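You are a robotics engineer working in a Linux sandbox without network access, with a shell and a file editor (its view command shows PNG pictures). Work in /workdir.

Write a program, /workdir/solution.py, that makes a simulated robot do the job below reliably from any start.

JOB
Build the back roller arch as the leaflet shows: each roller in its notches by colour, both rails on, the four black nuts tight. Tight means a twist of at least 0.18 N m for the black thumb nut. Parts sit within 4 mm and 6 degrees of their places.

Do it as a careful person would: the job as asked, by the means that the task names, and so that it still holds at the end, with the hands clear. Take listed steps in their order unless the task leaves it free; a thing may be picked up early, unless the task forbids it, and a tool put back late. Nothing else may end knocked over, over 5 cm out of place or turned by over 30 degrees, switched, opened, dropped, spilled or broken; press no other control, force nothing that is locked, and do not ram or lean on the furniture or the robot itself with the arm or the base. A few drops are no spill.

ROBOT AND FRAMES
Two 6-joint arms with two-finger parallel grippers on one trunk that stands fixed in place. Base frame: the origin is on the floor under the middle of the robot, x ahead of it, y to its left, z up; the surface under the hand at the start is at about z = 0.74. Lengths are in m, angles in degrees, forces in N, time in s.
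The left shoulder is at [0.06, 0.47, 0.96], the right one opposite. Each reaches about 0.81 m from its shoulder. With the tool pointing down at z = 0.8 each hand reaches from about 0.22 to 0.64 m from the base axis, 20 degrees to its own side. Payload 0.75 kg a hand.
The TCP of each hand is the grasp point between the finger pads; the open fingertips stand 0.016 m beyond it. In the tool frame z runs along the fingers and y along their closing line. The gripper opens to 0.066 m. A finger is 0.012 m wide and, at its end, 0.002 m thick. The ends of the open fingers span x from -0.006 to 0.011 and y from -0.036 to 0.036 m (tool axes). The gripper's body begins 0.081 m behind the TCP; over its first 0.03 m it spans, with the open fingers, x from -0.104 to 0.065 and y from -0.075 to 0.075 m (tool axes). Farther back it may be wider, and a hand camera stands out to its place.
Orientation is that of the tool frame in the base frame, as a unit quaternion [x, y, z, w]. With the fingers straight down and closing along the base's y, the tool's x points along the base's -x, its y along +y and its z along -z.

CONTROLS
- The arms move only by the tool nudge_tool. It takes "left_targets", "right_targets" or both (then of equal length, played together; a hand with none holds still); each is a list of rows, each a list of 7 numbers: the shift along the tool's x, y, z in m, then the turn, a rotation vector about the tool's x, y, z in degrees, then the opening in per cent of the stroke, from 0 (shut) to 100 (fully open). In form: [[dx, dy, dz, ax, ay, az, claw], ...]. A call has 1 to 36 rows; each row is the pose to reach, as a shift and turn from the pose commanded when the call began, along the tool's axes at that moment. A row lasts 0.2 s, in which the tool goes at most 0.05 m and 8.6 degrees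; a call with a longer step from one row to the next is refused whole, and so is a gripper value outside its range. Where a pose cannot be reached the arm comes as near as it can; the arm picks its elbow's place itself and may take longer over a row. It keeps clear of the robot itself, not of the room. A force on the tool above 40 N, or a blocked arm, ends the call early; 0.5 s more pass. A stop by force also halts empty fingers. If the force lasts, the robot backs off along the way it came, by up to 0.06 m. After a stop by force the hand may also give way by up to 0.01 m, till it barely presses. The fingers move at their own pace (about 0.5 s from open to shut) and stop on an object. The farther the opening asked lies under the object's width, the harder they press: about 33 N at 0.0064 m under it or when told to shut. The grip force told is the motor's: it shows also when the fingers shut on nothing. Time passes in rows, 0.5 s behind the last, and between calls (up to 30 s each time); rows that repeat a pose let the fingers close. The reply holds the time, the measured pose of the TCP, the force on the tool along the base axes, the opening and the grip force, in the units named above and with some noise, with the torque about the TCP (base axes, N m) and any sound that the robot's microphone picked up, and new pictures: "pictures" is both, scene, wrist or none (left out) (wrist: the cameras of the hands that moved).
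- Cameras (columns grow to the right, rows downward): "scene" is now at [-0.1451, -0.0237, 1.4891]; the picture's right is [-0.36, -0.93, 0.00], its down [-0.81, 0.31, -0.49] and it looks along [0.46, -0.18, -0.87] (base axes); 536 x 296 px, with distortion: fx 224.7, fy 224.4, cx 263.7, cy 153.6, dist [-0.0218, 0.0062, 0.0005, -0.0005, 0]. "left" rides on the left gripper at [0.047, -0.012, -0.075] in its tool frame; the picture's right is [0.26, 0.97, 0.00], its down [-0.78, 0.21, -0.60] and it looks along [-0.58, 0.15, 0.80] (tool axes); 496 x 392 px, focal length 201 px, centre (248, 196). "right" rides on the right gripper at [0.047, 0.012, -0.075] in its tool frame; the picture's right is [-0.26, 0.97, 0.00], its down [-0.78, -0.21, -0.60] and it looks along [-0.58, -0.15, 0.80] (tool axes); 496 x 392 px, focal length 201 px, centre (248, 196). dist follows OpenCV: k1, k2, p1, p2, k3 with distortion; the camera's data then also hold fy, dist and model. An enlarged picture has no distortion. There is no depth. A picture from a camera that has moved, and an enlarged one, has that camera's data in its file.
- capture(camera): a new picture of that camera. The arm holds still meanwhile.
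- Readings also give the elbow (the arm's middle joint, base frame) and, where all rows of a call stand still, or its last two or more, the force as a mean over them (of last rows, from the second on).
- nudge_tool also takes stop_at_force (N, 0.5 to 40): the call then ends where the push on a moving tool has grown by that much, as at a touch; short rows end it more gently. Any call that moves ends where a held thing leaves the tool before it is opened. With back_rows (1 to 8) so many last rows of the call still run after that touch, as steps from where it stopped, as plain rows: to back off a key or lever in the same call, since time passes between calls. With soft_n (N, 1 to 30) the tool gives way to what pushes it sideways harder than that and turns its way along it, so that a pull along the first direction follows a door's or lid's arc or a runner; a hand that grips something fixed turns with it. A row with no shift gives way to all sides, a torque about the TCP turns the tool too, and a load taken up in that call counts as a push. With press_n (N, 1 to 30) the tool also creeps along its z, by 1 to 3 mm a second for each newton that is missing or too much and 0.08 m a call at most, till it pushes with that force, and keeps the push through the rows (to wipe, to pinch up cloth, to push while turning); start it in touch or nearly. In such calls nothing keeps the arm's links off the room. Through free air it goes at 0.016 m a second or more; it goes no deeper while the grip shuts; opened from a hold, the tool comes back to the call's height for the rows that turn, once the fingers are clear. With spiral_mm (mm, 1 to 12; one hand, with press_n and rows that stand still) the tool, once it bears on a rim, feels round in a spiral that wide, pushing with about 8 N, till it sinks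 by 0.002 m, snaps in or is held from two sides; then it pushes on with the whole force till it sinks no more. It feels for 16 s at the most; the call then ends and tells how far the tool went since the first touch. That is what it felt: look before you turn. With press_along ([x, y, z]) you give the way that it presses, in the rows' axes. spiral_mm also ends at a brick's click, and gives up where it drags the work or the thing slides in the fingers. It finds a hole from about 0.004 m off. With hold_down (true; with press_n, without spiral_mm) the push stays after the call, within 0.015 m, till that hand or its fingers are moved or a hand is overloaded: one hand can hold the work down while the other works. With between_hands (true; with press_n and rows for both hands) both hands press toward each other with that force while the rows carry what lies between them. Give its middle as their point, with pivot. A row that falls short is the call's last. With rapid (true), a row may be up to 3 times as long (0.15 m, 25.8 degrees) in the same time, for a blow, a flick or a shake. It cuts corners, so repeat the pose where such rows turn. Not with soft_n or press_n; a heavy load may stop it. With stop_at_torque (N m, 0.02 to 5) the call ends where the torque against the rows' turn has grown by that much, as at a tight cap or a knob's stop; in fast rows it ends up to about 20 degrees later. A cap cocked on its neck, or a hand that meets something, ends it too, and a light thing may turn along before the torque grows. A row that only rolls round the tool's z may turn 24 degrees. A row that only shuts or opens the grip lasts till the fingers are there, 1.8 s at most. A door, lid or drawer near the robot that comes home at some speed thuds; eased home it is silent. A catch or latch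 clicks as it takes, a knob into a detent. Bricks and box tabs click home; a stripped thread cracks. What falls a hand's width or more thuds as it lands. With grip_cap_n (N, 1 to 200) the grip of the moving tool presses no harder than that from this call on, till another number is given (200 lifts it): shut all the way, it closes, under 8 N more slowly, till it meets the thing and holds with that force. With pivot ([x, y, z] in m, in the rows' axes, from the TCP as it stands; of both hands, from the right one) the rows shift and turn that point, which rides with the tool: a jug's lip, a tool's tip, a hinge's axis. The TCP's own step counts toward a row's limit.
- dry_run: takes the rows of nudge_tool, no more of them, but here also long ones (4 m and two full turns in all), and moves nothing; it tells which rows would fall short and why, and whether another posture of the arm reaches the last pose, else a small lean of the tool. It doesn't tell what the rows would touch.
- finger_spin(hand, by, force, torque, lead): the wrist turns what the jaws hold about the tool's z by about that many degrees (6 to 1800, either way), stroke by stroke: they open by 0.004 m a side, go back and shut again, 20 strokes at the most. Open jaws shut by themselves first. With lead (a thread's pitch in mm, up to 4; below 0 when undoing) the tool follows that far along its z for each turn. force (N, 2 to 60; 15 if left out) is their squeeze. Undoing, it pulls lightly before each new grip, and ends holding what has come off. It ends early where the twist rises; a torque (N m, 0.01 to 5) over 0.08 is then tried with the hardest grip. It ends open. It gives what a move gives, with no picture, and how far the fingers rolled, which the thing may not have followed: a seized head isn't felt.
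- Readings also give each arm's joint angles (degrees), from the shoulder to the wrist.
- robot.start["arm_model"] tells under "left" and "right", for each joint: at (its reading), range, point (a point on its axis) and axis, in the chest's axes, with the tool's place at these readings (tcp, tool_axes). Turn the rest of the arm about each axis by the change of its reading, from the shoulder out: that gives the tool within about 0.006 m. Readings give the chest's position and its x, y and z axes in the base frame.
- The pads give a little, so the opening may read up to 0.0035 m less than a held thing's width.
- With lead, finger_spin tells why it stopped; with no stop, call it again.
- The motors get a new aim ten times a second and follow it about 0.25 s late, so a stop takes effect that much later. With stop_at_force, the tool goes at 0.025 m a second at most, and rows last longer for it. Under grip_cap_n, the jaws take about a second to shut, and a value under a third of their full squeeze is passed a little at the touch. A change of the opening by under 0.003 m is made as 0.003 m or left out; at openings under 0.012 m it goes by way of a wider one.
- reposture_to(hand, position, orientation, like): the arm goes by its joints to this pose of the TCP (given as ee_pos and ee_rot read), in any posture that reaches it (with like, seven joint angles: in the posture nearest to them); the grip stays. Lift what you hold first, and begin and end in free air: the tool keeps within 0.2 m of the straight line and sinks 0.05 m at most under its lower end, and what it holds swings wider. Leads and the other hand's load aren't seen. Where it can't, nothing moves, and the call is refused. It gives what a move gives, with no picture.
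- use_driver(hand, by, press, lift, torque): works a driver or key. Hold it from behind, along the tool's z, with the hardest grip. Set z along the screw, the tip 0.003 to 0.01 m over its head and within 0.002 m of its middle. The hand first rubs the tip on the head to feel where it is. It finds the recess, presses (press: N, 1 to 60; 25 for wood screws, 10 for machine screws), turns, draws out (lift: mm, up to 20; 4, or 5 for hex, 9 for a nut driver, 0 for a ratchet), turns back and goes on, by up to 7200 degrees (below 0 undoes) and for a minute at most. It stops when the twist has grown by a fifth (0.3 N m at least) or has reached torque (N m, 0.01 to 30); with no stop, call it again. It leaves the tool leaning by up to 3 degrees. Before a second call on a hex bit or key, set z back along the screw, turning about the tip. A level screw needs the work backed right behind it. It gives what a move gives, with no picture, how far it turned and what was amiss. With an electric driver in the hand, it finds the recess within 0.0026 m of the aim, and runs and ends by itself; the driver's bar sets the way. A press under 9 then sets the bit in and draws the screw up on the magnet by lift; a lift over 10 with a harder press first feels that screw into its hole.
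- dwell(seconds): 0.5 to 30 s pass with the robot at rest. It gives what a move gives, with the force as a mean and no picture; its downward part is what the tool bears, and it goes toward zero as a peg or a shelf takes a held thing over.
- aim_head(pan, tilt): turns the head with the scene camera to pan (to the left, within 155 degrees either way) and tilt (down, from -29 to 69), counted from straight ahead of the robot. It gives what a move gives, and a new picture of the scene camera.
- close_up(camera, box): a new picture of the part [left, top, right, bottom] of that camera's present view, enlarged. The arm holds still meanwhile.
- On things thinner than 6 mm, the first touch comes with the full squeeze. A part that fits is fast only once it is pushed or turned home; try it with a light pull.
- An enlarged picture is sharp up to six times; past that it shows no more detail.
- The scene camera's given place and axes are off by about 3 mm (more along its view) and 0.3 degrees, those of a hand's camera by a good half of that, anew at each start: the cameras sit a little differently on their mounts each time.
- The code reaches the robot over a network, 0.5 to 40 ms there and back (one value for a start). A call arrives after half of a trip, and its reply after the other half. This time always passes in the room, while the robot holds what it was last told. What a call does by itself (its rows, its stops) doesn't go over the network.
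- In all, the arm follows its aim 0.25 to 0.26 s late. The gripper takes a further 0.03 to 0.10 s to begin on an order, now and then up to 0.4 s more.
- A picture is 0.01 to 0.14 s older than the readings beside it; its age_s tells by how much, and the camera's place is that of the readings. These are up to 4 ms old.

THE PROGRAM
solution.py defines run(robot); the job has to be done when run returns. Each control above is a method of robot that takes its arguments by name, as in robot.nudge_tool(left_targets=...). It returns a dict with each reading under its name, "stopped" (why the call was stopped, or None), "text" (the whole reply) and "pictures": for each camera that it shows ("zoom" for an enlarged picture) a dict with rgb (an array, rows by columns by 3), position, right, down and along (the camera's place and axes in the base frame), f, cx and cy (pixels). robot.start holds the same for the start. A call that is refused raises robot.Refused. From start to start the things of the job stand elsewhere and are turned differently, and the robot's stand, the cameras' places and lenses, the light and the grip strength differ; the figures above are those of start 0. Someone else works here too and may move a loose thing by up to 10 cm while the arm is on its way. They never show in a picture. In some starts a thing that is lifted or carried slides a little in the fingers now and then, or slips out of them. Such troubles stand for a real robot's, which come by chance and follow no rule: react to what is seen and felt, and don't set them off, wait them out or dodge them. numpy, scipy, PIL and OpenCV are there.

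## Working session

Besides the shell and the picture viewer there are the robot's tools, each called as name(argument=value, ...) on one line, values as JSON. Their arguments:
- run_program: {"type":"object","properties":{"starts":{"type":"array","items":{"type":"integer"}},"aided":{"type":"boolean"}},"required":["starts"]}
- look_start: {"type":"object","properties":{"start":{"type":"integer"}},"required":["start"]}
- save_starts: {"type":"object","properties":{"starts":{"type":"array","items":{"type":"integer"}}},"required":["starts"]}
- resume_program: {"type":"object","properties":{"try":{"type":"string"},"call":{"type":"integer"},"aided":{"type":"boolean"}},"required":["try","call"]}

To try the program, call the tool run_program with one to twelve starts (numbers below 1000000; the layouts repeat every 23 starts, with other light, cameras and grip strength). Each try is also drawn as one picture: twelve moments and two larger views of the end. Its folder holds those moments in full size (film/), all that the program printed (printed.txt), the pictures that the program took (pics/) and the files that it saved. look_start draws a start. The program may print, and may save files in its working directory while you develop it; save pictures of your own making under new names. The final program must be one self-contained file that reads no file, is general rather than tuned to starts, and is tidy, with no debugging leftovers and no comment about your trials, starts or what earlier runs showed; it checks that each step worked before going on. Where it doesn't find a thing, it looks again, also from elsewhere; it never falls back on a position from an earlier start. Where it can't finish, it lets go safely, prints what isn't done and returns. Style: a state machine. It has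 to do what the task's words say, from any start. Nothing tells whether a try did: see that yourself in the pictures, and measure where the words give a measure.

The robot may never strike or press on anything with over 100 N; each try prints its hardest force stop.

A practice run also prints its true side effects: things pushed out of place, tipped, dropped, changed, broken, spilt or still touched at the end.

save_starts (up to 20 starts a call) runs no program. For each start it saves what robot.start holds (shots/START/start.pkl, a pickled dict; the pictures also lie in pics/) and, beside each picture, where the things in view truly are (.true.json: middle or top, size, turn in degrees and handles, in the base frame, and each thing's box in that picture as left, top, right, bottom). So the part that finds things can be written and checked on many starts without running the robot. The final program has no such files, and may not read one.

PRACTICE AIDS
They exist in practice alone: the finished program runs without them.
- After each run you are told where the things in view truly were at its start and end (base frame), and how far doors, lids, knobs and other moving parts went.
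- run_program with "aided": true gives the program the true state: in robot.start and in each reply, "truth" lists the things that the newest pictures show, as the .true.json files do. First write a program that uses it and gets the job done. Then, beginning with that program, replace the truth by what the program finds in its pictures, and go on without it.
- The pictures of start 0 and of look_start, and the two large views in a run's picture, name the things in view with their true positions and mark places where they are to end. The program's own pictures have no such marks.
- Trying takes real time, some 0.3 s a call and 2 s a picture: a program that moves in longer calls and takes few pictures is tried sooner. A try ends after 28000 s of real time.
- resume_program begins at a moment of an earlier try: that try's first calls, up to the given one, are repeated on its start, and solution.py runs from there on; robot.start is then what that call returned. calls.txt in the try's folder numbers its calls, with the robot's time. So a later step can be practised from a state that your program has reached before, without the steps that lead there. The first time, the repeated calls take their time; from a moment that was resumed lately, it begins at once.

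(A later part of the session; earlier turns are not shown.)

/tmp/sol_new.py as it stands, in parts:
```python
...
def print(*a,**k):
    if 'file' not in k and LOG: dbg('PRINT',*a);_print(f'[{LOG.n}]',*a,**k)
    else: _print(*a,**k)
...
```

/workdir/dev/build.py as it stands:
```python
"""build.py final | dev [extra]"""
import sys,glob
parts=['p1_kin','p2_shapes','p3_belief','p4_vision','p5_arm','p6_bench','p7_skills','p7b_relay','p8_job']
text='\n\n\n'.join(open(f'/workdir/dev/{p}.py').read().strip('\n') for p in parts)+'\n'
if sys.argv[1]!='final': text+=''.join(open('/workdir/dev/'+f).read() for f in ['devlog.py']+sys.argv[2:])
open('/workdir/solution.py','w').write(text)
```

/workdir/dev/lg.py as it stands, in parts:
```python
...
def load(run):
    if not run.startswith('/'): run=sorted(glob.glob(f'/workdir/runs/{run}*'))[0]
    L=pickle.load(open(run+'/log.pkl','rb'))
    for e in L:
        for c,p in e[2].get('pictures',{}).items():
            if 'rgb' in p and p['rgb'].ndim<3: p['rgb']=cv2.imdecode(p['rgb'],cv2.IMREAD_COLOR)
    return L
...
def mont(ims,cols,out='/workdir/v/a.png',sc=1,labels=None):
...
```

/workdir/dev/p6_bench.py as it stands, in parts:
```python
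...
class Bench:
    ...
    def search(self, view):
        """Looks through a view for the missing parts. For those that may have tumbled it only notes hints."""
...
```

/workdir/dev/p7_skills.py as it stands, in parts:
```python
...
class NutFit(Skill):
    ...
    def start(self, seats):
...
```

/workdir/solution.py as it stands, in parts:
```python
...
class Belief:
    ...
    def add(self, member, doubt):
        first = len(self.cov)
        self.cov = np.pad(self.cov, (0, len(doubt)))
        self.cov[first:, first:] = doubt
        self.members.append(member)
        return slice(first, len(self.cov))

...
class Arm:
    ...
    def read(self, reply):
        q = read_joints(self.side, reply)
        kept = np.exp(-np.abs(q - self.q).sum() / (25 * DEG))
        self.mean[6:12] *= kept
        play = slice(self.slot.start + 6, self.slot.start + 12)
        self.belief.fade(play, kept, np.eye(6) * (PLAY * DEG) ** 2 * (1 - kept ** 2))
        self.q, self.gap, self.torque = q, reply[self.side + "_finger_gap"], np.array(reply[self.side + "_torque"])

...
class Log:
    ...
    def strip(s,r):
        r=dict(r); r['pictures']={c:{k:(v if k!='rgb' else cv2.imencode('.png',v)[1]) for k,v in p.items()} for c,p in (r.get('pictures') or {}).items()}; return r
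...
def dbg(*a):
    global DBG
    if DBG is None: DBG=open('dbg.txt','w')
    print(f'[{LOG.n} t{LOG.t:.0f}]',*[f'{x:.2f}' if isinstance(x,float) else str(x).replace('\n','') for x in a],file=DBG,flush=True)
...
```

View /workdir/runs/045_start408487/film.png

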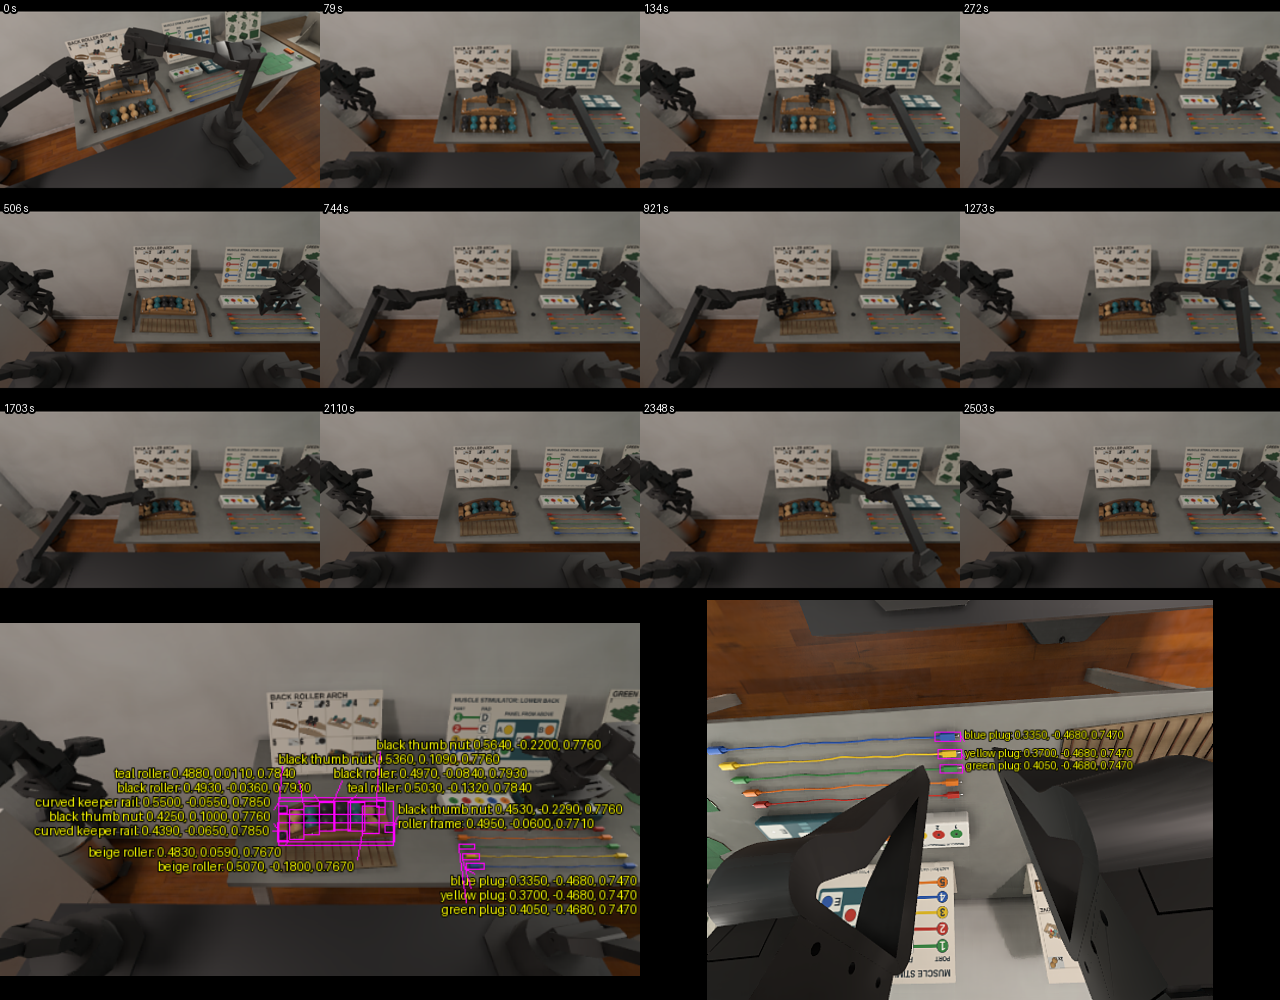

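```bash
cd /workdir; ls pics | head -40 | tr '\n' ' '; ls runs/045_start408487/film; cat dev/lg.py | cut -c1-200
```

```text
00_0s.png
01_79s.png
02_134s.png
03_272s.png
04_506s.png
05_744s.png
06_921s.png
07_1273s.png
08_1703s.png
09_2110s.png
10_2348s.png
11_2503s.png
import pickle,cv2,numpy as np,glob
def load(run):
    if not run.startswith('/'): run=sorted(glob.glob(f'/workdir/runs/{run}*'))[0]
    L=pickle.load(open(run+'/log.pkl','rb'))
    for e in L:
        for c,p in e[2].get('pictures',{}).items():
            if 'rgb' in p and p['rgb'].ndim<3: p['rgb']=cv2.imdecode(p['rgb'],cv2.IMREAD_COLOR)
    return L
def pic(L,i): return list(L[i][2]['pictures'].values())[0]
def mont(ims,cols,out='/workdir/v/a.png',sc=1,labels=None):
    o=[]
    for k,im in enumerate(ims):
        im=np.ascontiguousarray(im[...,::-1])
        if sc!=1: im=cv2.resize(im,None,fx=sc,fy=sc,interpolation=cv2.INTER_CUBIC if sc>1 else cv2.INTER_AREA)
        if labels is not None: cv2.putText(im,str(labels[k]),(3,14),cv2.FONT_HERSHEY_SIMPLEX,0.5,(0,255,255),1)
        o.append(im)
    h=max(i.shape[0] for i in o); w=max(i.shape[1] for i in o)
    rows=(len(o)+cols-1)//cols
    M=np.zeros((rows*h,cols*w,3),np.uint8)
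    for k,i in enumerate(o): M[k//cols*h:k//cols*h+i.shape[0],k%cols*w:k%cols*w+i.shape[1]]=i
    cv2.imwrite(out,M)
def show(L,idx,cols=4,sc=1,out='/workdir/v/a.png'):
    mont([pic(L,i)['rgb'] for i in idx],cols,out,sc,idx)
def notes(run):
    if not run.startswith('/'): run=sorted(glob.glob(f'/workdir/runs/{run}*'))[0]
    return pickle.load(open(run+'/notes.pkl','rb'))
def over(run,idx=None,cols=4,sc=1,dots=True,out='/workdir/v/a.png',pr=False):
    L=load(run);N=notes(run);ims=[]
    allp=[i for i,e in enumerate(L) if e[0] in('capture','close_up')]
    if idx is None: idx=allp
    elif isinstance(idx,tuple): idx=[i for i in allp if idx[0]<=i<=idx[1]]
    for i in idx:
        im=pic(L,i)['rgb'];im=cv2.resize(im,None,fx=sc,fy=sc,interpolation=cv2.INTER_CUBIC if sc>=1 else cv2.INTER_AREA);y=28
        for n in {(m[2],m[4]>0,round(float(m[5][:,0].mean())/60) if 'roller' in m[2] or 'nut' in m[2] else 0):m for m in N if m[0]=='fit' and m[1]==i}.values():
            if True:
                col=(0,255,0) if n[3]>.5 else (255,0,0)
                if pr: print(i,n[2],round(n[3],2),n[4],n[6].round(1),n[7].round(2))
                if dots:
                    for u in n[5]*sc-.5: cv2.circle(im,(int(u[0]*16),int(u[1]*16)),8,col,-1,cv2.LINE_AA,4)
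                    cv2.putText(im,f'{n[2][:7]} {n[3]:.2f}',(3,y),cv2.FONT_HERSHEY_SIMPLEX,0.38,col,1);y+=12
        ims.append(im)
    mont(ims,cols,out,1,idx)
if __name__=='__main__':
    import sys;np.set_printoptions(suppress=True,linewidth=200)
    over(sys.argv[1],*[eval(a) for a in sys.argv[2:]])
```

```bash
cd /workdir/dev; cat > q32.py <<'EOF'
import glob,re,pickle,cv2,numpy as np,json,gc
from lg import mont
seen={}
for run in sorted(glob.glob('/workdir/runs/04[0345]*'))+sorted(glob.glob('/workdir/runs/03[58]*')):
    n=int(re.search(r'start(\d+)',run).group(1))%23
    if n in seen or not glob.glob(run+'/log.pkl'): continue
    th=json.load(open(f'/workdir/shots/{n}/pics/000_scene.true.json'))['things']
    rest=[t for t in th if 'rest' in t['name']]
    if not rest: continue
    rest=rest[0]['centre'];L=pickle.load(open(run+'/log.pkl','rb'))
    best=None
    for name,kw,r in L[1:400]:
        if name!='capture': continue
        p=list(r['pictures'].values())[0]
        R=np.c_[p['right'],p['down'],p['along']];c=np.array(p['position'])
        x=rest[0]+.39;y=rest[1]
        P=np.array([[x+.045,y+.17,.93],[x+.045,y-.17,.93],[x,y-.17,.74],[x,y+.17,.74]])
        q=(P-c)@R
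        if q[:,2].min()<.05: continue
        px=q[:,:2]/q[:,2:]*p['f']+(p['cx'],p['cy'])
        if (px<-20).any() or (px>(516,412)).any(): continue
        H=cv2.getPerspectiveTransform(np.float32(px),np.float32([[0,0],[300,0],[300,170],[0,170]]))
        im=cv2.warpPerspective(cv2.imdecode(p['rgb'],1),H,(300,170))
        s=(im.mean(2)>np.percentile(im.mean(2),95)*.7).mean()**3*cv2.contourArea(np.float32(px))
        if best is None or s>best[0]: best=(s,im)
    if best: seen[n]=best[1]
    L=None;gc.collect()
ks=sorted(seen);print(ks);mont([seen[k] for k in ks],5,labels=ks)
EOF
timeout 550 python3 q32.py
```

```text
[0, 1, 2, 3, 4, 7, 8, 9, 11, 12, 13, 14, 16, 17, 19, 20, 21, 22]
```

View /workdir/v/a.png

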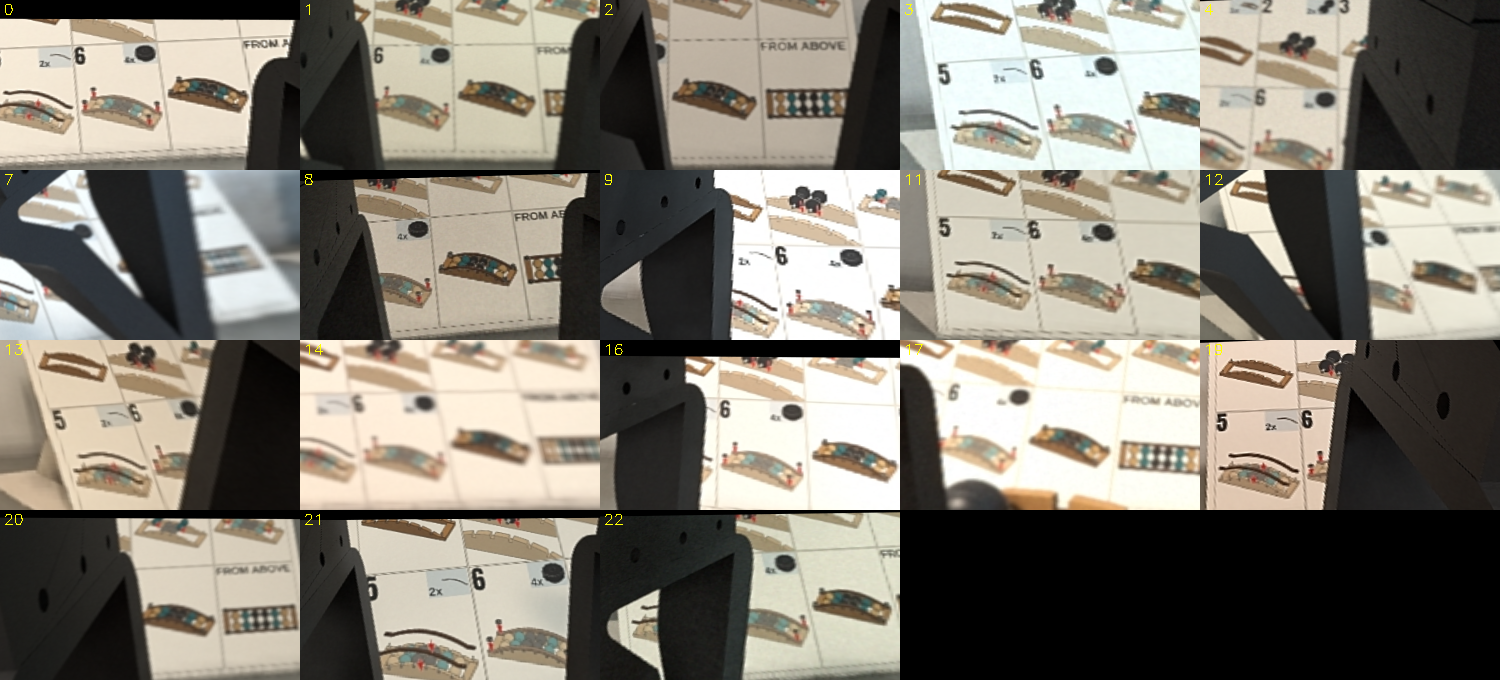

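```bash
cd /workdir/dev; cat > q33.py <<'EOF'
import glob,re,sys,numpy as np
for run in sorted(glob.glob(f'/workdir/runs/{sys.argv[1]}*')):
    out=[];cur=[]
    for l in open(run+'/dbg.txt'):
        if '] tighten' in l:
            s=np.array(l.split('tighten')[1].strip(' []\n').split(),float);cur.append(int(max(np.convolve(s,(.5,.5)))))
        elif 'SEATED' in l and 'nut' in l: out.append(cur);cur=[]
    print(run[-11:],out)
EOF
python3 q33.py 04[45]; python3 build.py final; mkdir -p old/v46; cp p[1-8]*.py old/v46/; cd ..; python3 -c "import solution;print('ok')"; python3 -m pyflakes solution.py 2>&1 | head; wc solution.py; grep -n "open(\|pickle\|dbg\|truth\|print(" solution.py; grep -n "#" solution.py | grep -v "# -----" | cut -c1-170
```

```text
start255531 [[30], [28], [31], [31]]
start304382 [[31], [31], [29], [31]]
start320313 [[30], [28], [30], [33]]
start440664 [[28], [34], [28], [31]]
start219431 [[29], [29], [28], [28]]
start265266 [[30], [24], [26], [23]]
start337096 [[29], [29], [31], [28]]
start343415 [[31], [28], [28], [32]]
start404476 [[27], [25], [28], [27]]
start408487 [[28], [28], [29], [30]]
start426926 [[33], [3, 29], [29], [38]]
start486625 [[5, 32], [32], [28], [30]]
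start537235 [[28], [30], [30], [31]]
start763846 [[28], [24], [24], [21, 23]]
start886943 [[31], [30], [30], [28]]
start967491 [[29], [29], [29], [30]]
ok
python3.13: No module named pyflakes
  2245  12884 106900 solution.py
2132:                print("Trouble:", trouble)
2241:        print("Not done: " + ", ".join(undone) if undone else "The arch is built.")
136:JOINT_SLACK = np.array([4, 1, 6, 25, 7, 4]) * DEG  # how far a move may pass the limits that plans keep to
265:    TUMBLES = [(0, 0, 0, 0)]  # ways to lie after a fall: roll, pitch and their deviations, in degrees
537:# How well a pixel fits each colour, from its lightness, warmth and greenness (logarithms, against the table's).
807:PINCH = pose((0.003, 0, 0.011), (0, 0.8 * DEG, 0))  # amid the pads near their tips, in line with the wrist
811:IN_PLANE = np.array([False, True, True, False, True, False])  # the joints that move the tool in the arm's own plane
840:        self.mean = np.zeros(15)  # six joint offsets, six shares of play, three flexes under weight
848:        self.drag = np.zeros(6)  # by how much the joints have been falling short in small moves
850:    # where it is
911:    # how it is driven
929:            pass  # the reckoned command serves till the next attempt
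990:        self.aim_known = False  # the reckoning may drift on a long way
1024:PLAIN, SURE, GONE = 0.66, 0.5, 0.45  # qualities of a fit
1033:LEAFLET = ("black", "teal", "beige")  # the pairs of rollers, from the top of the arch outward
1045:        self.hints, self.searched = [], []  # where to look for it once it is lost, and where that has been done
1107:        self.failures = Counter()  # how often an arm and a grip have failed with a part or at a seat
1108:        self.misfits = 0  # views in a row that have not shown the frame in its place
1143:    # pictures
1168:    # fitting
1222:    # finding
1357:# The tool's pose in a part's axes, a cost, the part's width there, and the openings to come and to leave with.
1359:# An arm and a grip, with the tool's poses in the axes of the part as it lies and of the seat.
1382:    GRIPS, GUISES = [], []  # the guises are the turns after which the part looks the same
1444:        doubtful = self.part.shape is RAIL and not self.part.searched  # moved along itself, a rail still half fits
1607:    LIMIT = 0.042  # from the stud to where the rollers lay; the empty rest has then given way by 0.016
1803:        self.taken_at = self.frame.pose @ pose((0, 0.12, 0.012)) @ self.way.placing  # on the empty rest
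1827:    bias = np.zeros(3)  # how far off the stud the hand turns, against the frame's creeping
1940:        if apart(arm.pose, grip) > 4.5 * MM:  # a fingertip stands on the knob
2119:    PATIENCE = 12  # troubles and detours since a seat was last filled
```

```bash
cd /workdir; python3 - <<'EOF'
import ast,re,collections
src=open('solution.py').read();t=ast.parse(src)
words=collections.Counter(re.findall(r'[A-Za-z_]\w*',src))
names=set()
for n in ast.walk(t):
    if isinstance(n,(ast.FunctionDef,ast.ClassDef)): names.add(n.name)
    elif isinstance(n,ast.Name) and isinstance(n.ctx,ast.Store): names.add(n.id)
    elif isinstance(n,ast.Attribute) and isinstance(n.ctx,ast.Store): names.add(n.attr)
    elif isinstance(n,ast.alias): names.add(n.asname or n.name)
print('used once:',[n for n in names if words[n]<2])
for f in ast.walk(t):
    if isinstance(f,ast.FunctionDef):
        loads={n.id for n in ast.walk(f) if isinstance(n,ast.Name) and isinstance(n.ctx,ast.Load)}
        un={n.id for n in ast.walk(f) if isinstance(n,ast.Name) and isinstance(n.ctx,ast.Store)}|{a.arg for a in f.args.args}
        un-=loads|{'_','self'}
        if un: print(f.name,un)
EOF
md5sum solution.py
```

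```text
used once: []
edges {'eye'}
f3ff57179c0a9e3b7af2d32ab38d50bd  solution.py
```

run_program(starts=[582235,454972,37119,549028,630003,254752,224216,402253,102767,504826,458832,913690])

```text
start 582235: the program ran to its end; ended at 2084 s after 963 calls; force stops 0; side effects: none; picture: runs/046_start582235/film.png
truly, at the start (base frame, m): roller frame middle [0.576, -0.021, 0.771], turned -80.0 degrees; beige roller middle [0.38, -0.009, 0.768], turned -93.0 degrees; teal roller middle [0.371, -0.177, 0.768], turned -93.0 degrees; black roller middle [0.386, 0.102, 0.768], turned -93.0 degrees; black roller middle [0.374, -0.121, 0.768], turned -93.0 degrees; teal roller middle [0.383, 0.047, 0.768], turned -93.0 degrees; beige roller middle [0.377, -0.065, 0.768], turned -93.0 degrees; curved keeper rail middle [0.536, 0.219, 0.765], turned 0.0 degrees; curved keeper rail middle [0.488, -0.242, 0.765], turned -1.0 degrees; black thumb nut middle [0.412, 0.262, 0.747], turned 166.0 degrees; black thumb nut middle [0.544, 0.264, 0.747], turned -119.0 degrees; black thumb nut middle [0.559, -0.339, 0.747], turned -26.0 degrees; black thumb nut middle [0.4, -0.301, 0.747], turned 161.0 degrees; ribbed roller rest middle [0.378, -0.037, 0.745], turned -93.0 degrees; blue plug middle [0.335, -0.418, 0.747], turned -90.0 degrees; yellow plug middle [0.37, -0.418, 0.747], turned -90.0 degrees
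truly, at the end (base frame, m): roller frame middle [0.474, 0.003, 0.771], turned -88.0 degrees; beige roller middle [0.468, 0.123, 0.767], turned -88.0 degrees; teal roller middle [0.478, -0.069, 0.784], turned -88.0 degrees; black roller middle [0.472, 0.027, 0.793], turned -88.0 degrees; black roller middle [0.474, -0.021, 0.793], turned -88.0 degrees; teal roller middle [0.471, 0.075, 0.784], turned -88.0 degrees; beige roller middle [0.479, -0.117, 0.767], turned -88.0 degrees; curved keeper rail middle [0.529, 0.006, 0.785], turned -88.0 degrees; curved keeper rail middle [0.417, 0.001, 0.785], turned 92.0 degrees; black thumb nut middle [0.411, 0.166, 0.776], turned 70.0 degrees; black thumb nut middle [0.523, 0.17, 0.776], turned -129.0 degrees; black thumb nut middle [0.536, -0.159, 0.776], turned -49.0 degrees; black thumb nut middle [0.424, -0.164, 0.776], turned -159.0 degrees; blue plug middle [0.335, -0.418, 0.747], turned -90.0 degrees; yellow plug middle [0.37, -0.418, 0.747], turned -90.0 degrees; green plug middle [0.405, -0.418, 0.747], turned -90.0 degrees
Trouble: the nut is not where it was
The arch is built.

start 454972: the program ran to its end; ended at 2276 s after 1045 calls; force stops 0; side effects: none; picture: runs/046_start454972/film.png
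truly, at the start (base frame, m): roller frame middle [0.617, -0.132, 0.771], turned -90.0 degrees; beige roller middle [0.434, -0.075, 0.768], turned -87.0 degrees; teal roller middle [0.443, -0.242, 0.768], turned -87.0 degrees; black roller middle [0.428, 0.037, 0.768], turned -87.0 degrees; black roller middle [0.44, -0.186, 0.768], turned -87.0 degrees; teal roller middle [0.431, -0.019, 0.768], turned -87.0 degrees; beige roller middle [0.437, -0.131, 0.768], turned -87.0 degrees; curved keeper rail middle [0.561, 0.112, 0.765], turned 1.0 degrees; curved keeper rail middle [0.549, -0.341, 0.765], turned 1.0 degrees; black thumb nut middle [0.488, 0.159, 0.747], turned -107.0 degrees; black thumb nut middle [0.562, 0.164, 0.747], turned 110.0 degrees; black thumb nut middle [0.481, -0.395, 0.747], turned 151.0 degrees; black thumb nut middle [0.651, -0.398, 0.747], turned 140.0 degrees; ribbed roller rest middle [0.435, -0.103, 0.745], turned -87.0 degrees; blue plug middle [0.385, -0.518, 0.747], turned -90.0 degrees; yellow plug middle [0.42, -0.518, 0.747], turned -90.0 degrees
truly, at the end (base frame, m): roller frame middle [0.515, -0.095, 0.771], turned -85.0 degrees; beige roller middle [0.507, 0.024, 0.767], turned -86.0 degrees; teal roller middle [0.523, -0.167, 0.784], turned -86.0 degrees; black roller middle [0.513, -0.071, 0.793], turned -85.0 degrees; black roller middle [0.515, -0.119, 0.793], turned -85.0 degrees; teal roller middle [0.511, -0.024, 0.784], turned -86.0 degrees; beige roller middle [0.527, -0.215, 0.767], turned -85.0 degrees; curved keeper rail middle [0.459, -0.1, 0.785], turned -85.0 degrees; curved keeper rail middle [0.571, -0.091, 0.785], turned 95.0 degrees; black thumb nut middle [0.446, 0.065, 0.776], turned -24.0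 degrees; black thumb nut middle [0.558, 0.074, 0.776], turned 111.0 degrees; black thumb nut middle [0.472, -0.264, 0.776], turned -153.0 degrees; black thumb nut middle [0.584, -0.255, 0.776], turned 166.0 degrees; blue plug middle [0.385, -0.518, 0.747], turned -90.0 degrees; yellow plug middle [0.42, -0.518, 0.747], turned -90.0 degrees; green plug middle [0.455, -0.518, 0.747], turned -90.0 degrees
Trouble: stopped in row 4 (left hand): the held thing left the tool; the commanded pose is now the measured one
Trouble: the nut is not where it was
The arch is built.

start 37119: the program ran to its end; ended at 2197 s after 972 calls; force stops 0; side effects: none; picture: runs/046_start37119/film.png
truly, at the start (base frame, m): roller frame middle [0.635, 0.076, 0.771], turned -107.0 degrees; beige roller middle [0.414, 0.108, 0.768], turned -91.0 degrees; teal roller middle [0.41, -0.06, 0.768], turned -91.0 degrees; black roller middle [0.416, 0.22, 0.768], turned -91.0 degrees; black roller middle [0.411, -0.004, 0.768], turned -91.0 degrees; teal roller middle [0.415, 0.164, 0.768], turned -91.0 degrees; beige roller middle [0.412, 0.052, 0.768], turned -91.0 degrees; curved keeper rail middle [0.555, 0.308, 0.765], turned 2.0 degrees; curved keeper rail middle [0.534, -0.165, 0.765], turned 2.0 degrees; black thumb nut middle [0.452, 0.377, 0.747], turned 7.0 degrees; black thumb nut middle [0.755, 0.354, 0.747], turned 169.0 degrees; black thumb nut middle [0.419, -0.227, 0.747], turned 116.0 degrees; black thumb nut middle [0.697, -0.223, 0.747], turned -166.0 degrees; ribbed roller rest middle [0.413, 0.08, 0.745], turned -91.0 degrees; blue plug middle [0.385, -0.318, 0.747], turned -90.0 degrees; yellow plug middle [0.42, -0.318, 0.747], turned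 -90.0 degrees
truly, at the end (base frame, m): roller frame middle [0.499, 0.044, 0.771], turned -91.0 degrees; beige roller middle [0.5, 0.164, 0.767], turned -91.0 degrees; teal roller middle [0.495, -0.028, 0.785], turned -91.0 degrees; black roller middle [0.499, 0.068, 0.793], turned -91.0 degrees; black roller middle [0.497, 0.021, 0.793], turned -91.0 degrees; teal roller middle [0.498, 0.116, 0.785], turned -91.0 degrees; beige roller middle [0.498, -0.076, 0.767], turned -91.0 degrees; curved keeper rail middle [0.554, 0.043, 0.785], turned -91.0 degrees; curved keeper rail middle [0.442, 0.045, 0.785], turned 89.0 degrees; black thumb nut middle [0.445, 0.21, 0.776], turned -146.0 degrees; black thumb nut middle [0.557, 0.208, 0.776], turned 31.0 degrees; black thumb nut middle [0.44, -0.12, 0.776], turned 164.0 degrees; black thumb nut middle [0.552, -0.122, 0.776], turned -112.0 degrees; blue plug middle [0.385, -0.318, 0.747], turned -90.0 degrees; yellow plug middle [0.42, -0.318, 0.747], turned -90.0 degrees; green plug middle [0.455, -0.318, 0.747], turned -90.0 degrees
Trouble: no way to reach the next place
The arch is built.

start 549028: the program ran to its end; ended at 2015 s after 929 calls; force stops 0; side effects: none; picture: runs/046_start549028/film.png
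truly, at the start (base frame, m): roller frame middle [0.585, 0.036, 0.771], turned 82.0 degrees; beige roller middle [0.396, 0.066, 0.768], turned -98.0 degrees; teal roller middle [0.373, -0.1, 0.768], turned -98.0 degrees; black roller middle [0.411, 0.177, 0.768], turned -98.0 degrees; black roller middle [0.381, -0.045, 0.768], turned -98.0 degrees; teal roller middle [0.403, 0.121, 0.768], turned -98.0 degrees; beige roller middle [0.388, 0.01, 0.768], turned -98.0 degrees; curved keeper rail middle [0.505, 0.25, 0.765], turned 0.0 degrees; curved keeper rail middle [0.516, -0.189, 0.765], turned -2.0 degrees; black thumb nut middle [0.436, 0.313, 0.747], turned -108.0 degrees; black thumb nut middle [0.518, 0.306, 0.747], turned -49.0 degrees; black thumb nut middle [0.45, -0.267, 0.747], turned -18.0 degrees; black thumb nut middle [0.514, -0.275, 0.747], turned 156.0 degrees; ribbed roller rest middle [0.392, 0.038, 0.745], turned -98.0 degrees; blue plug middle [0.335, -0.368, 0.747], turned -90.0 degrees; yellow plug middle [0.37, -0.368, 0.747], turned -90.0 degrees
truly, at the end (base frame, m): roller frame middle [0.475, 0.045, 0.771], turned 86.0 degrees; beige roller middle [0.483, 0.165, 0.767], turned -94.0 degrees; teal roller middle [0.47, -0.027, 0.785], turned -94.0 degrees; black roller middle [0.477, 0.069, 0.793], turned -94.0 degrees; black roller middle [0.474, 0.021, 0.793], turned -94.0 degrees; teal roller middle [0.478, 0.117, 0.784], turned -94.0 degrees; beige roller middle [0.468, -0.075, 0.767], turned -94.0 degrees; curved keeper rail middle [0.418, 0.049, 0.785], turned -94.0 degrees; curved keeper rail middle [0.531, 0.041, 0.785], turned 86.0 degrees; black thumb nut middle [0.431, 0.214, 0.776], turned 170.0 degrees; black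 thumb nut middle [0.543, 0.206, 0.776], turned -15.0 degrees; black thumb nut middle [0.407, -0.115, 0.776], turned 5.0 degrees; black thumb nut middle [0.519, -0.123, 0.776], turned 138.0 degrees; blue plug middle [0.335, -0.368, 0.747], turned -90.0 degrees; yellow plug middle [0.37, -0.368, 0.747], turned -90.0 degrees; green plug middle [0.405, -0.368, 0.747], turned -90.0 degrees
Trouble: the nut is not where it was
The arch is built.

start 630003: the program ran to its end; ended at 2073 s after 951 calls; force stops 0; side effects: none; picture: runs/046_start630003/film.png
truly, at the start (base frame, m): roller frame middle [0.543, -0.01, 0.771], turned -91.0 degrees; beige roller middle [0.385, 0.009, 0.768], turned -92.0 degrees; teal roller middle [0.378, -0.159, 0.768], turned -92.0 degrees; black roller middle [0.39, 0.121, 0.768], turned -92.0 degrees; black roller middle [0.38, -0.103, 0.768], turned -92.0 degrees; teal roller middle [0.387, 0.065, 0.768], turned -92.0 degrees; beige roller middle [0.383, -0.047, 0.768], turned -92.0 degrees; curved keeper rail middle [0.498, 0.21, 0.765], turned 0.0 degrees; curved keeper rail middle [0.559, -0.218, 0.765], turned -1.0 degrees; black thumb nut middle [0.328, 0.257, 0.747], turned -9.0 degrees; black thumb nut middle [0.62, 0.279, 0.747], turned -81.0 degrees; black thumb nut middle [0.399, -0.288, 0.747], turned -129.0 degrees; black thumb nut middle [0.52, -0.284, 0.747], turned 157.0 degrees; ribbed roller rest middle [0.384, -0.019, 0.745], turned -92.0 degrees; blue plug middle [0.335, -0.418, 0.747], turned -90.0 degrees; yellow plug middle [0.37, -0.418, 0.747], turned -90.0 degrees
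truly, at the end (base frame, m): roller frame middle [0.479, -0.008, 0.771], turned -90.0 degrees; beige roller middle [0.478, 0.112, 0.767], turned -90.0 degrees; teal roller middle [0.482, -0.08, 0.784], turned -90.0 degrees; black roller middle [0.48, 0.016, 0.793], turned -90.0 degrees; black roller middle [0.48, -0.032, 0.793], turned -89.0 degrees; teal roller middle [0.478, 0.064, 0.785], turned -90.0 degrees; beige roller middle [0.48, -0.128, 0.767], turned -89.0 degrees; curved keeper rail middle [0.422, -0.008, 0.785], turned -90.0 degrees; curved keeper rail middle [0.535, -0.007, 0.785], turned 90.0 degrees; black thumb nut middle [0.422, 0.157, 0.776], turned 16.0 degrees; black thumb nut middle [0.534, 0.158, 0.776], turned -75.0 degrees; black thumb nut middle [0.424, -0.173, 0.776], turned -109.0 degrees; black thumb nut middle [0.536, -0.172, 0.776], turned -162.0 degrees; blue plug middle [0.335, -0.418, 0.747], turned -90.0 degrees; yellow plug middle [0.37, -0.418, 0.747], turned -90.0 degrees; green plug middle [0.405, -0.418, 0.747], turned -90.0 degrees
The arch is built.

start 254752: the program ran to its end; ended at 2071 s after 949 calls; force stops 0; side effects: none; picture: runs/046_start254752/film.png
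truly, at the start (base frame, m): roller frame middle [0.589, -0.122, 0.771], turned -87.0 degrees; beige roller middle [0.368, -0.088, 0.768], turned -89.0 degrees; teal roller middle [0.37, -0.256, 0.768], turned -89.0 degrees; black roller middle [0.366, 0.024, 0.768], turned -89.0 degrees; black roller middle [0.37, -0.2, 0.768], turned -89.0 degrees; teal roller middle [0.367, -0.032, 0.768], turned -89.0 degrees; beige roller middle [0.369, -0.144, 0.768], turned -89.0 degrees; curved keeper rail middle [0.491, 0.093, 0.765], turned 2.0 degrees; curved keeper rail middle [0.51, -0.353, 0.765], turned 2.0 degrees; black thumb nut middle [0.366, 0.148, 0.747], turned -49.0 degrees; black thumb nut middle [0.655, 0.145, 0.747], turned 37.0 degrees; black thumb nut middle [0.515, -0.431, 0.747], turned -41.0 degrees; black thumb nut middle [0.611, -0.431, 0.747], turned -140.0 degrees; ribbed roller rest middle [0.368, -0.116, 0.745], turned -89.0 degrees; green plug middle [0.405, -0.518, 0.747], turned -90.0 degrees; yellow plug middle [0.37, -0.518, 0.747], turned -90.0 degrees
truly, at the end (base frame, m): roller frame middle [0.467, -0.114, 0.771], turned -85.0 degrees; beige roller middle [0.458, 0.006, 0.767], turned -85.0 degrees; teal roller middle [0.474, -0.185, 0.784], turned -85.0 degrees; black roller middle [0.466, -0.09, 0.793], turned -85.0 degrees; black roller middle [0.468, -0.138, 0.793], turned -85.0 degrees; teal roller middle [0.462, -0.042, 0.785], turned -85.0 degrees; beige roller middle [0.479, -0.233, 0.767], turned -85.0 degrees; curved keeper rail middle [0.412, -0.119, 0.785], turned -85.0 degrees; curved keeper rail middle [0.522, -0.109, 0.785], turned 95.0 degrees; black thumb nut middle [0.397, 0.046, 0.776], turned -146.0 degrees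; black thumb nut middle [0.508, 0.056, 0.776], turned 32.0 degrees; black thumb nut middle [0.426, -0.283, 0.776], turned -160.0 degrees; black thumb nut middle [0.538, -0.273, 0.776], turned -88.0 degrees; blue plug middle [0.335, -0.518, 0.747], turned -90.0 degrees; yellow plug middle [0.37, -0.518, 0.747], turned -90.0 degrees; green plug middle [0.405, -0.518, 0.747], turned -90.0 degrees
The arch is built.

start 224216: the program ran to its end; ended at 2191 s after 1046 calls; force stops 0; side effects: none; picture: runs/046_start224216/film.png
truly, at the start (base frame, m): roller frame middle [0.55, -0.128, 0.771], turned -92.0 degrees; beige roller middle [0.375, -0.083, 0.768], turned -83.0 degrees; teal roller middle [0.395, -0.25, 0.768], turned -83.0 degrees; black roller middle [0.361, 0.028, 0.768], turned -83.0 degrees; black roller middle [0.388, -0.195, 0.768], turned -83.0 degrees; teal roller middle [0.368, -0.028, 0.768], turned -83.0 degrees; beige roller middle [0.381, -0.139, 0.768], turned -83.0 degrees; curved keeper rail middle [0.492, 0.098, 0.765], turned 2.0 degrees; curved keeper rail middle [0.495, -0.348, 0.765], turned 3.0 degrees; black thumb nut middle [0.442, 0.154, 0.747], turned -37.0 degrees; black thumb nut middle [0.566, 0.172, 0.747], turned -97.0 degrees; black thumb nut middle [0.402, -0.407, 0.747], turned 119.0 degrees; black thumb nut middle [0.538, -0.424, 0.747], turned 69.0 degrees; ribbed roller rest middle [0.378, -0.111, 0.745], turned -83.0 degrees; blue plug middle [0.335, -0.518, 0.747], turned -90.0 degrees; yellow plug middle [0.37, -0.518, 0.747], turned -90.0 degrees
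truly, at the end (base frame, m): roller frame middle [0.476, -0.111, 0.771], turned -79.0 degrees; beige roller middle [0.455, 0.006, 0.767], turned -79.0 degrees; teal roller middle [0.487, -0.183, 0.784], turned -79.0 degrees; black roller middle [0.473, -0.088, 0.793], turned -79.0 degrees; black roller middle [0.478, -0.135, 0.793], turned -79.0 degrees; teal roller middle [0.463, -0.041, 0.785], turned -79.0 degrees; beige roller middle [0.499, -0.229, 0.767], turned -80.0 degrees; curved keeper rail middle [0.42, -0.122, 0.785], turned -79.0 degrees; curved keeper rail middle [0.53, -0.101, 0.785], turned 101.0 degrees; black thumb nut middle [0.391, 0.041, 0.776], turned -6.0 degrees; black thumb nut middle [0.501, 0.061, 0.776], turned -83.0 degrees; black thumb nut middle [0.451, -0.284, 0.776], turned 26.0 degrees; black thumb nut middle [0.561, -0.263, 0.776], turned 129.0 degrees; blue plug middle [0.335, -0.518, 0.747], turned -90.0 degrees; yellow plug middle [0.37, -0.518, 0.747], turned -90.0 degrees; green plug middle [0.405, -0.518, 0.747], turned -90.0 degrees
Trouble: stopped in row 4 (left hand): the held thing left the tool; the commanded pose is now the measured one
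The arch is built.

start 402253: the program ran to its end; ended at 2083 s after 1019 calls; force stops 0; side effects: none; picture: runs/046_start402253/film.png
truly, at the start (base frame, m): roller frame middle [0.568, -0.009, 0.771], turned -93.0 degrees; beige roller middle [0.39, 0.016, 0.768], turned -88.0 degrees; teal roller middle [0.394, -0.152, 0.768], turned -88.0 degrees; black roller middle [0.387, 0.128, 0.768], turned -88.0 degrees; black roller middle [0.393, -0.096, 0.768], turned -88.0 degrees; teal roller middle [0.388, 0.072, 0.768], turned -88.0 degrees; beige roller middle [0.391, -0.04, 0.768], turned -88.0 degrees; curved keeper rail middle [0.505, 0.2, 0.765], turned 0.0 degrees; curved keeper rail middle [0.522, -0.265, 0.765], turned -6.0 degrees; black thumb nut middle [0.399, 0.241, 0.747], turned 17.0 degrees; black thumb nut middle [0.589, 0.246, 0.747], turned -9.0 degrees; black thumb nut middle [0.381, -0.343, 0.747], turned 27.0 degrees; black thumb nut middle [0.497, -0.34, 0.747], turned 64.0 degrees; ribbed roller rest middle [0.39, -0.012, 0.745], turned -88.0 degrees
truly, at the end (base frame, m): roller frame middle [0.485, -0.014, 0.771], turned -88.0 degrees; beige roller middle [0.482, 0.107, 0.767], turned -88.0 degrees; teal roller middle [0.489, -0.085, 0.784], turned -88.0 degrees; black roller middle [0.484, 0.011, 0.793], turned -88.0 degrees; black roller middle [0.486, -0.037, 0.793], turned -88.0 degrees; teal roller middle [0.483, 0.059, 0.785], turned -88.0 degrees; beige roller middle [0.49, -0.133, 0.767], turned -88.0 degrees; curved keeper rail middle [0.541, -0.011, 0.785], turned -88.0 degrees; curved keeper rail middle [0.429, -0.016, 0.785], turned 92.0 degrees; black thumb nut middle [0.423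, 0.149, 0.776], turned 40.0 degrees; black thumb nut middle [0.535, 0.154, 0.776], turned 10.0 degrees; black thumb nut middle [0.436, -0.181, 0.776], turned 76.0 degrees; black thumb nut middle [0.548, -0.176, 0.776], turned 109.0 degrees; blue plug middle [0.335, -0.418, 0.747], turned -90.0 degrees; yellow plug middle [0.37, -0.418, 0.747], turned -90.0 degrees; green plug middle [0.405, -0.418, 0.747], turned -90.0 degrees
The arch is built.

start 102767: the program ran to its end; ended at 2076 s after 968 calls; force stops 0; side effects: none; picture: runs/046_start102767/film.png
truly, at the start (base frame, m): roller frame middle [0.555, -0.006, 0.771], turned -88.0 degrees; beige roller middle [0.397, 0.03, 0.768], turned -91.0 degrees; teal roller middle [0.394, -0.138, 0.768], turned -91.0 degrees; black roller middle [0.399, 0.142, 0.768], turned -91.0 degrees; black roller middle [0.395, -0.082, 0.768], turned -91.0 degrees; teal roller middle [0.398, 0.086, 0.768], turned -91.0 degrees; beige roller middle [0.396, -0.026, 0.768], turned -91.0 degrees; curved keeper rail middle [0.514, 0.205, 0.765], turned -1.0 degrees; curved keeper rail middle [0.483, -0.218, 0.765], turned 0.0 degrees; black thumb nut middle [0.496, 0.257, 0.747], turned 113.0 degrees; black thumb nut middle [0.608, 0.25, 0.747], turned 99.0 degrees; black thumb nut middle [0.464, -0.294, 0.747], turned -173.0 degrees; black thumb nut middle [0.649, -0.263, 0.747], turned 144.0 degrees; ribbed roller rest middle [0.397, 0.002, 0.745], turned -91.0 degrees; blue plug middle [0.335, -0.418, 0.747], turned -90.0 degrees; yellow plug middle [0.37, -0.418, 0.747], turned -90.0 degrees
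truly, at the end (base frame, m): roller frame middle [0.479, -0.012, 0.771], turned -89.0 degrees; beige roller middle [0.477, 0.108, 0.767], turned -89.0 degrees; teal roller middle [0.481, -0.084, 0.784], turned -90.0 degrees; black roller middle [0.479, 0.012, 0.793], turned -89.0 degrees; black roller middle [0.479, -0.036, 0.793], turned -90.0 degrees; teal roller middle [0.478, 0.06, 0.785], turned -90.0 degrees; beige roller middle [0.481, -0.132, 0.767], turned -89.0 degrees; curved keeper rail middle [0.534, -0.011, 0.785], turned -89.0 degrees; curved keeper rail middle [0.423, -0.012, 0.785], turned 91.0 degrees; black thumb nut middle [0.421, 0.153, 0.776], turned -45.0 degrees; black thumb nut middle [0.533, 0.154, 0.776], turned 128.0 degrees; black thumb nut middle [0.425, -0.177, 0.776], turned -125.0 degrees; black thumb nut middle [0.537, -0.176, 0.776], turned 178.0 degrees; blue plug middle [0.335, -0.418, 0.747], turned -90.0 degrees; yellow plug middle [0.37, -0.418, 0.747], turned -90.0 degrees; green plug middle [0.405, -0.418, 0.747], turned -90.0 degrees
The arch is built.

start 504826: the program ran to its end; ended at 2010 s after 970 calls; force stops 0; side effects: none; picture: runs/046_start504826/film.png
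truly, at the start (base frame, m): roller frame middle [0.557, -0.127, 0.771], turned -100.0 degrees; beige roller middle [0.372, -0.068, 0.768], turned -90.0 degrees; teal roller middle [0.37, -0.236, 0.768], turned -90.0 degrees; black roller middle [0.373, 0.044, 0.768], turned -90.0 degrees; black roller middle [0.371, -0.18, 0.768], turned -90.0 degrees; teal roller middle [0.372, -0.012, 0.768], turned -90.0 degrees; beige roller middle [0.371, -0.124, 0.768], turned -90.0 degrees; curved keeper rail middle [0.505, 0.1, 0.765], turned 0.0 degrees; curved keeper rail middle [0.499, -0.356, 0.765], turned -2.0 degrees; black thumb nut middle [0.404, 0.158, 0.747], turned 133.0 degrees; black thumb nut middle [0.613, 0.158, 0.747], turned -73.0 degrees; black thumb nut middle [0.438, -0.416, 0.747], turned 51.0 degrees; black thumb nut middle [0.552, -0.437, 0.747], turned 91.0 degrees; ribbed roller rest middle [0.371, -0.096, 0.745], turned -90.0 degrees; yellow plug middle [0.37, -0.518, 0.747], turned -90.0 degrees; blue plug middle [0.335, -0.518, 0.747], turned -90.0 degrees
truly, at the end (base frame, m): roller frame middle [0.48, -0.11, 0.771], turned -84.0 degrees; beige roller middle [0.468, 0.009, 0.767], turned -84.0 degrees; teal roller middle [0.487, -0.182, 0.784], turned -84.0 degrees; black roller middle [0.479, -0.087, 0.793], turned -84.0 degrees; black roller middle [0.483, -0.134, 0.793], turned -83.0 degrees; teal roller middle [0.474, -0.039, 0.785], turned -84.0 degrees; beige roller middle [0.493, -0.23, 0.767], turned -83.0 degrees; curved keeper rail middle [0.424, -0.117, 0.785], turned -84.0 degrees; curved keeper rail middle [0.536, -0.104, 0.785], turned 96.0 degrees; black thumb nut middle [0.406, 0.048, 0.776], turned 161.0 degrees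; black thumb nut middle [0.518, 0.06, 0.776], turned -70.0 degrees; black thumb nut middle [0.443, -0.28, 0.776], turned 107.0 degrees; black thumb nut middle [0.554, -0.268, 0.776], turned 23.0 degrees; blue plug middle [0.335, -0.518, 0.747], turned -90.0 degrees; yellow plug middle [0.37, -0.518, 0.747], turned -90.0 degrees; green plug middle [0.405, -0.518, 0.747], turned -90.0 degrees
The arch is built.

start 458832: the program ran to its end; ended at 2435 s after 1079 calls; force stops 0; side effects: none; picture: runs/046_start458832/film.png
truly, at the start (base frame, m): roller frame middle [0.599, 0.038, 0.771], turned -100.0 degrees; beige roller middle [0.406, 0.075, 0.768], turned -95.0 degrees; teal roller middle [0.391, -0.092, 0.768], turned -95.0 degrees; black roller middle [0.416, 0.187, 0.768], turned -95.0 degrees; black roller middle [0.396, -0.036, 0.768], turned -95.0 degrees; teal roller middle [0.411, 0.131, 0.768], turned -95.0 degrees; beige roller middle [0.401, 0.019, 0.768], turned -95.0 degrees; curved keeper rail middle [0.496, 0.256, 0.765], turned 0.0 degrees; curved keeper rail middle [0.523, -0.19, 0.765], turned 0.0 degrees; black thumb nut middle [0.357, 0.301, 0.747], turned 148.0 degrees; black thumb nut middle [0.617, 0.311, 0.747], turned 122.0 degrees; black thumb nut middle [0.471, -0.285, 0.747], turned 65.0 degrees; black thumb nut middle [0.582, -0.231, 0.747], turned -50.0 degrees; ribbed roller rest middle [0.404, 0.047, 0.745], turned -95.0 degrees; blue plug middle [0.335, -0.368, 0.747], turned -90.0 degrees; yellow plug middle [0.37, -0.368, 0.747], turned -90.0 degrees
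truly, at the end (base frame, m): roller frame middle [0.494, 0.035, 0.771], turned -95.0 degrees; beige roller middle [0.506, 0.155, 0.767], turned -95.0 degrees; teal roller middle [0.489, -0.036, 0.785], turned 85.0 degrees; black roller middle [0.495, 0.059, 0.793], turned -95.0 degrees; black roller middle [0.493, 0.011, 0.793], turned -95.0 degrees; teal roller middle [0.499, 0.107, 0.784], turned -95.0 degrees; beige roller middle [0.485, -0.084, 0.767], turned -95.0 degrees; curved keeper rail middle [0.438, 0.04, 0.785], turned -95.0 degrees; curved keeper rail middle [0.549, 0.031, 0.785], turned 85.0 degrees; black thumb nut middle [0.453, 0.204, 0.776], turned 72.0 degrees; black thumb nut middle [0.564, 0.195, 0.776], turned 30.0 degrees; black thumb nut middle [0.425, -0.124, 0.776], turned 113.0 degrees; black thumb nut middle [0.536, -0.134, 0.776], turned -17.0 degrees; blue plug middle [0.335, -0.368, 0.747], turned -90.0 degrees; yellow plug middle [0.37, -0.368, 0.747], turned -90.0 degrees; green plug middle [0.405, -0.368, 0.747], turned -90.0 degrees
Trouble: stopped in row 8 (right hand): the held thing left the tool; the commanded pose is now the measured one
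Trouble: stopped in row 8 (left hand): the held thing left the tool; the commanded pose is now the measured one
Trouble: the nut is not where it was
The arch is built.

start 913690: the program ran to its end; ended at 2062 s after 948 calls; force stops 0; side effects: none; picture: runs/046_start913690/film.png
truly, at the start (base frame, m): roller frame middle [0.578, -0.032, 0.771], turned -86.0 degrees; beige roller middle [0.392, 0.004, 0.768], turned -89.0 degrees; teal roller middle [0.396, -0.164, 0.768], turned -89.0 degrees; black roller middle [0.39, 0.116, 0.768], turned -89.0 degrees; black roller middle [0.394, -0.108, 0.768], turned -89.0 degrees; teal roller middle [0.391, 0.06, 0.768], turned -89.0 degrees; beige roller middle [0.393, -0.052, 0.768], turned -89.0 degrees; curved keeper rail middle [0.513, 0.198, 0.765], turned 1.0 degrees; curved keeper rail middle [0.512, -0.261, 0.765], turned 1.0 degrees; black thumb nut middle [0.47, 0.261, 0.747], turned 178.0 degrees; black thumb nut middle [0.568, 0.268, 0.747], turned 98.0 degrees; black thumb nut middle [0.384, -0.314, 0.747], turned 38.0 degrees; black thumb nut middle [0.593, -0.347, 0.747], turned 80.0 degrees; ribbed roller rest middle [0.393, -0.024, 0.745], turned -89.0 degrees; green plug middle [0.405, -0.418, 0.747], turned -90.0 degrees; yellow plug middle [0.37, -0.418, 0.747], turned -90.0 degrees
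truly, at the end (base frame, m): roller frame middle [0.483, -0.02, 0.771], turned -86.0 degrees; beige roller middle [0.474, 0.099, 0.767], turned -86.0 degrees; teal roller middle [0.489, -0.092, 0.784], turned -86.0 degrees; black roller middle [0.479, 0.004, 0.793], turned -87.0 degrees; black roller middle [0.485, -0.044, 0.793], turned -86.0 degrees; teal roller middle [0.476, 0.051, 0.785], turned -86.0 degrees; beige roller middle [0.491, -0.14, 0.767], turned -86.0 degrees; curved keeper rail middle [0.538, -0.017, 0.785], turned -86.0 degrees; curved keeper rail middle [0.427, -0.024, 0.785], turned 94.0 degrees; black thumb nut middle [0.416, 0.141, 0.776], turned 40.0 degrees; black thumb nut middle [0.528, 0.148, 0.776], turned 122.0 degrees; black thumb nut middle [0.438, -0.189, 0.776], turned 84.0 degrees; black thumb nut middle [0.55, -0.181, 0.776], turned 139.0 degrees; blue plug middle [0.335, -0.418, 0.747], turned -90.0 degrees; yellow plug middle [0.37, -0.418, 0.747], turned -90.0 degrees; green plug middle [0.405, -0.418, 0.747], turned -90.0 degrees
Trouble: stopped in row 7 (right hand): the held thing left the tool; the commanded pose is now the measured one
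The arch is built.
```

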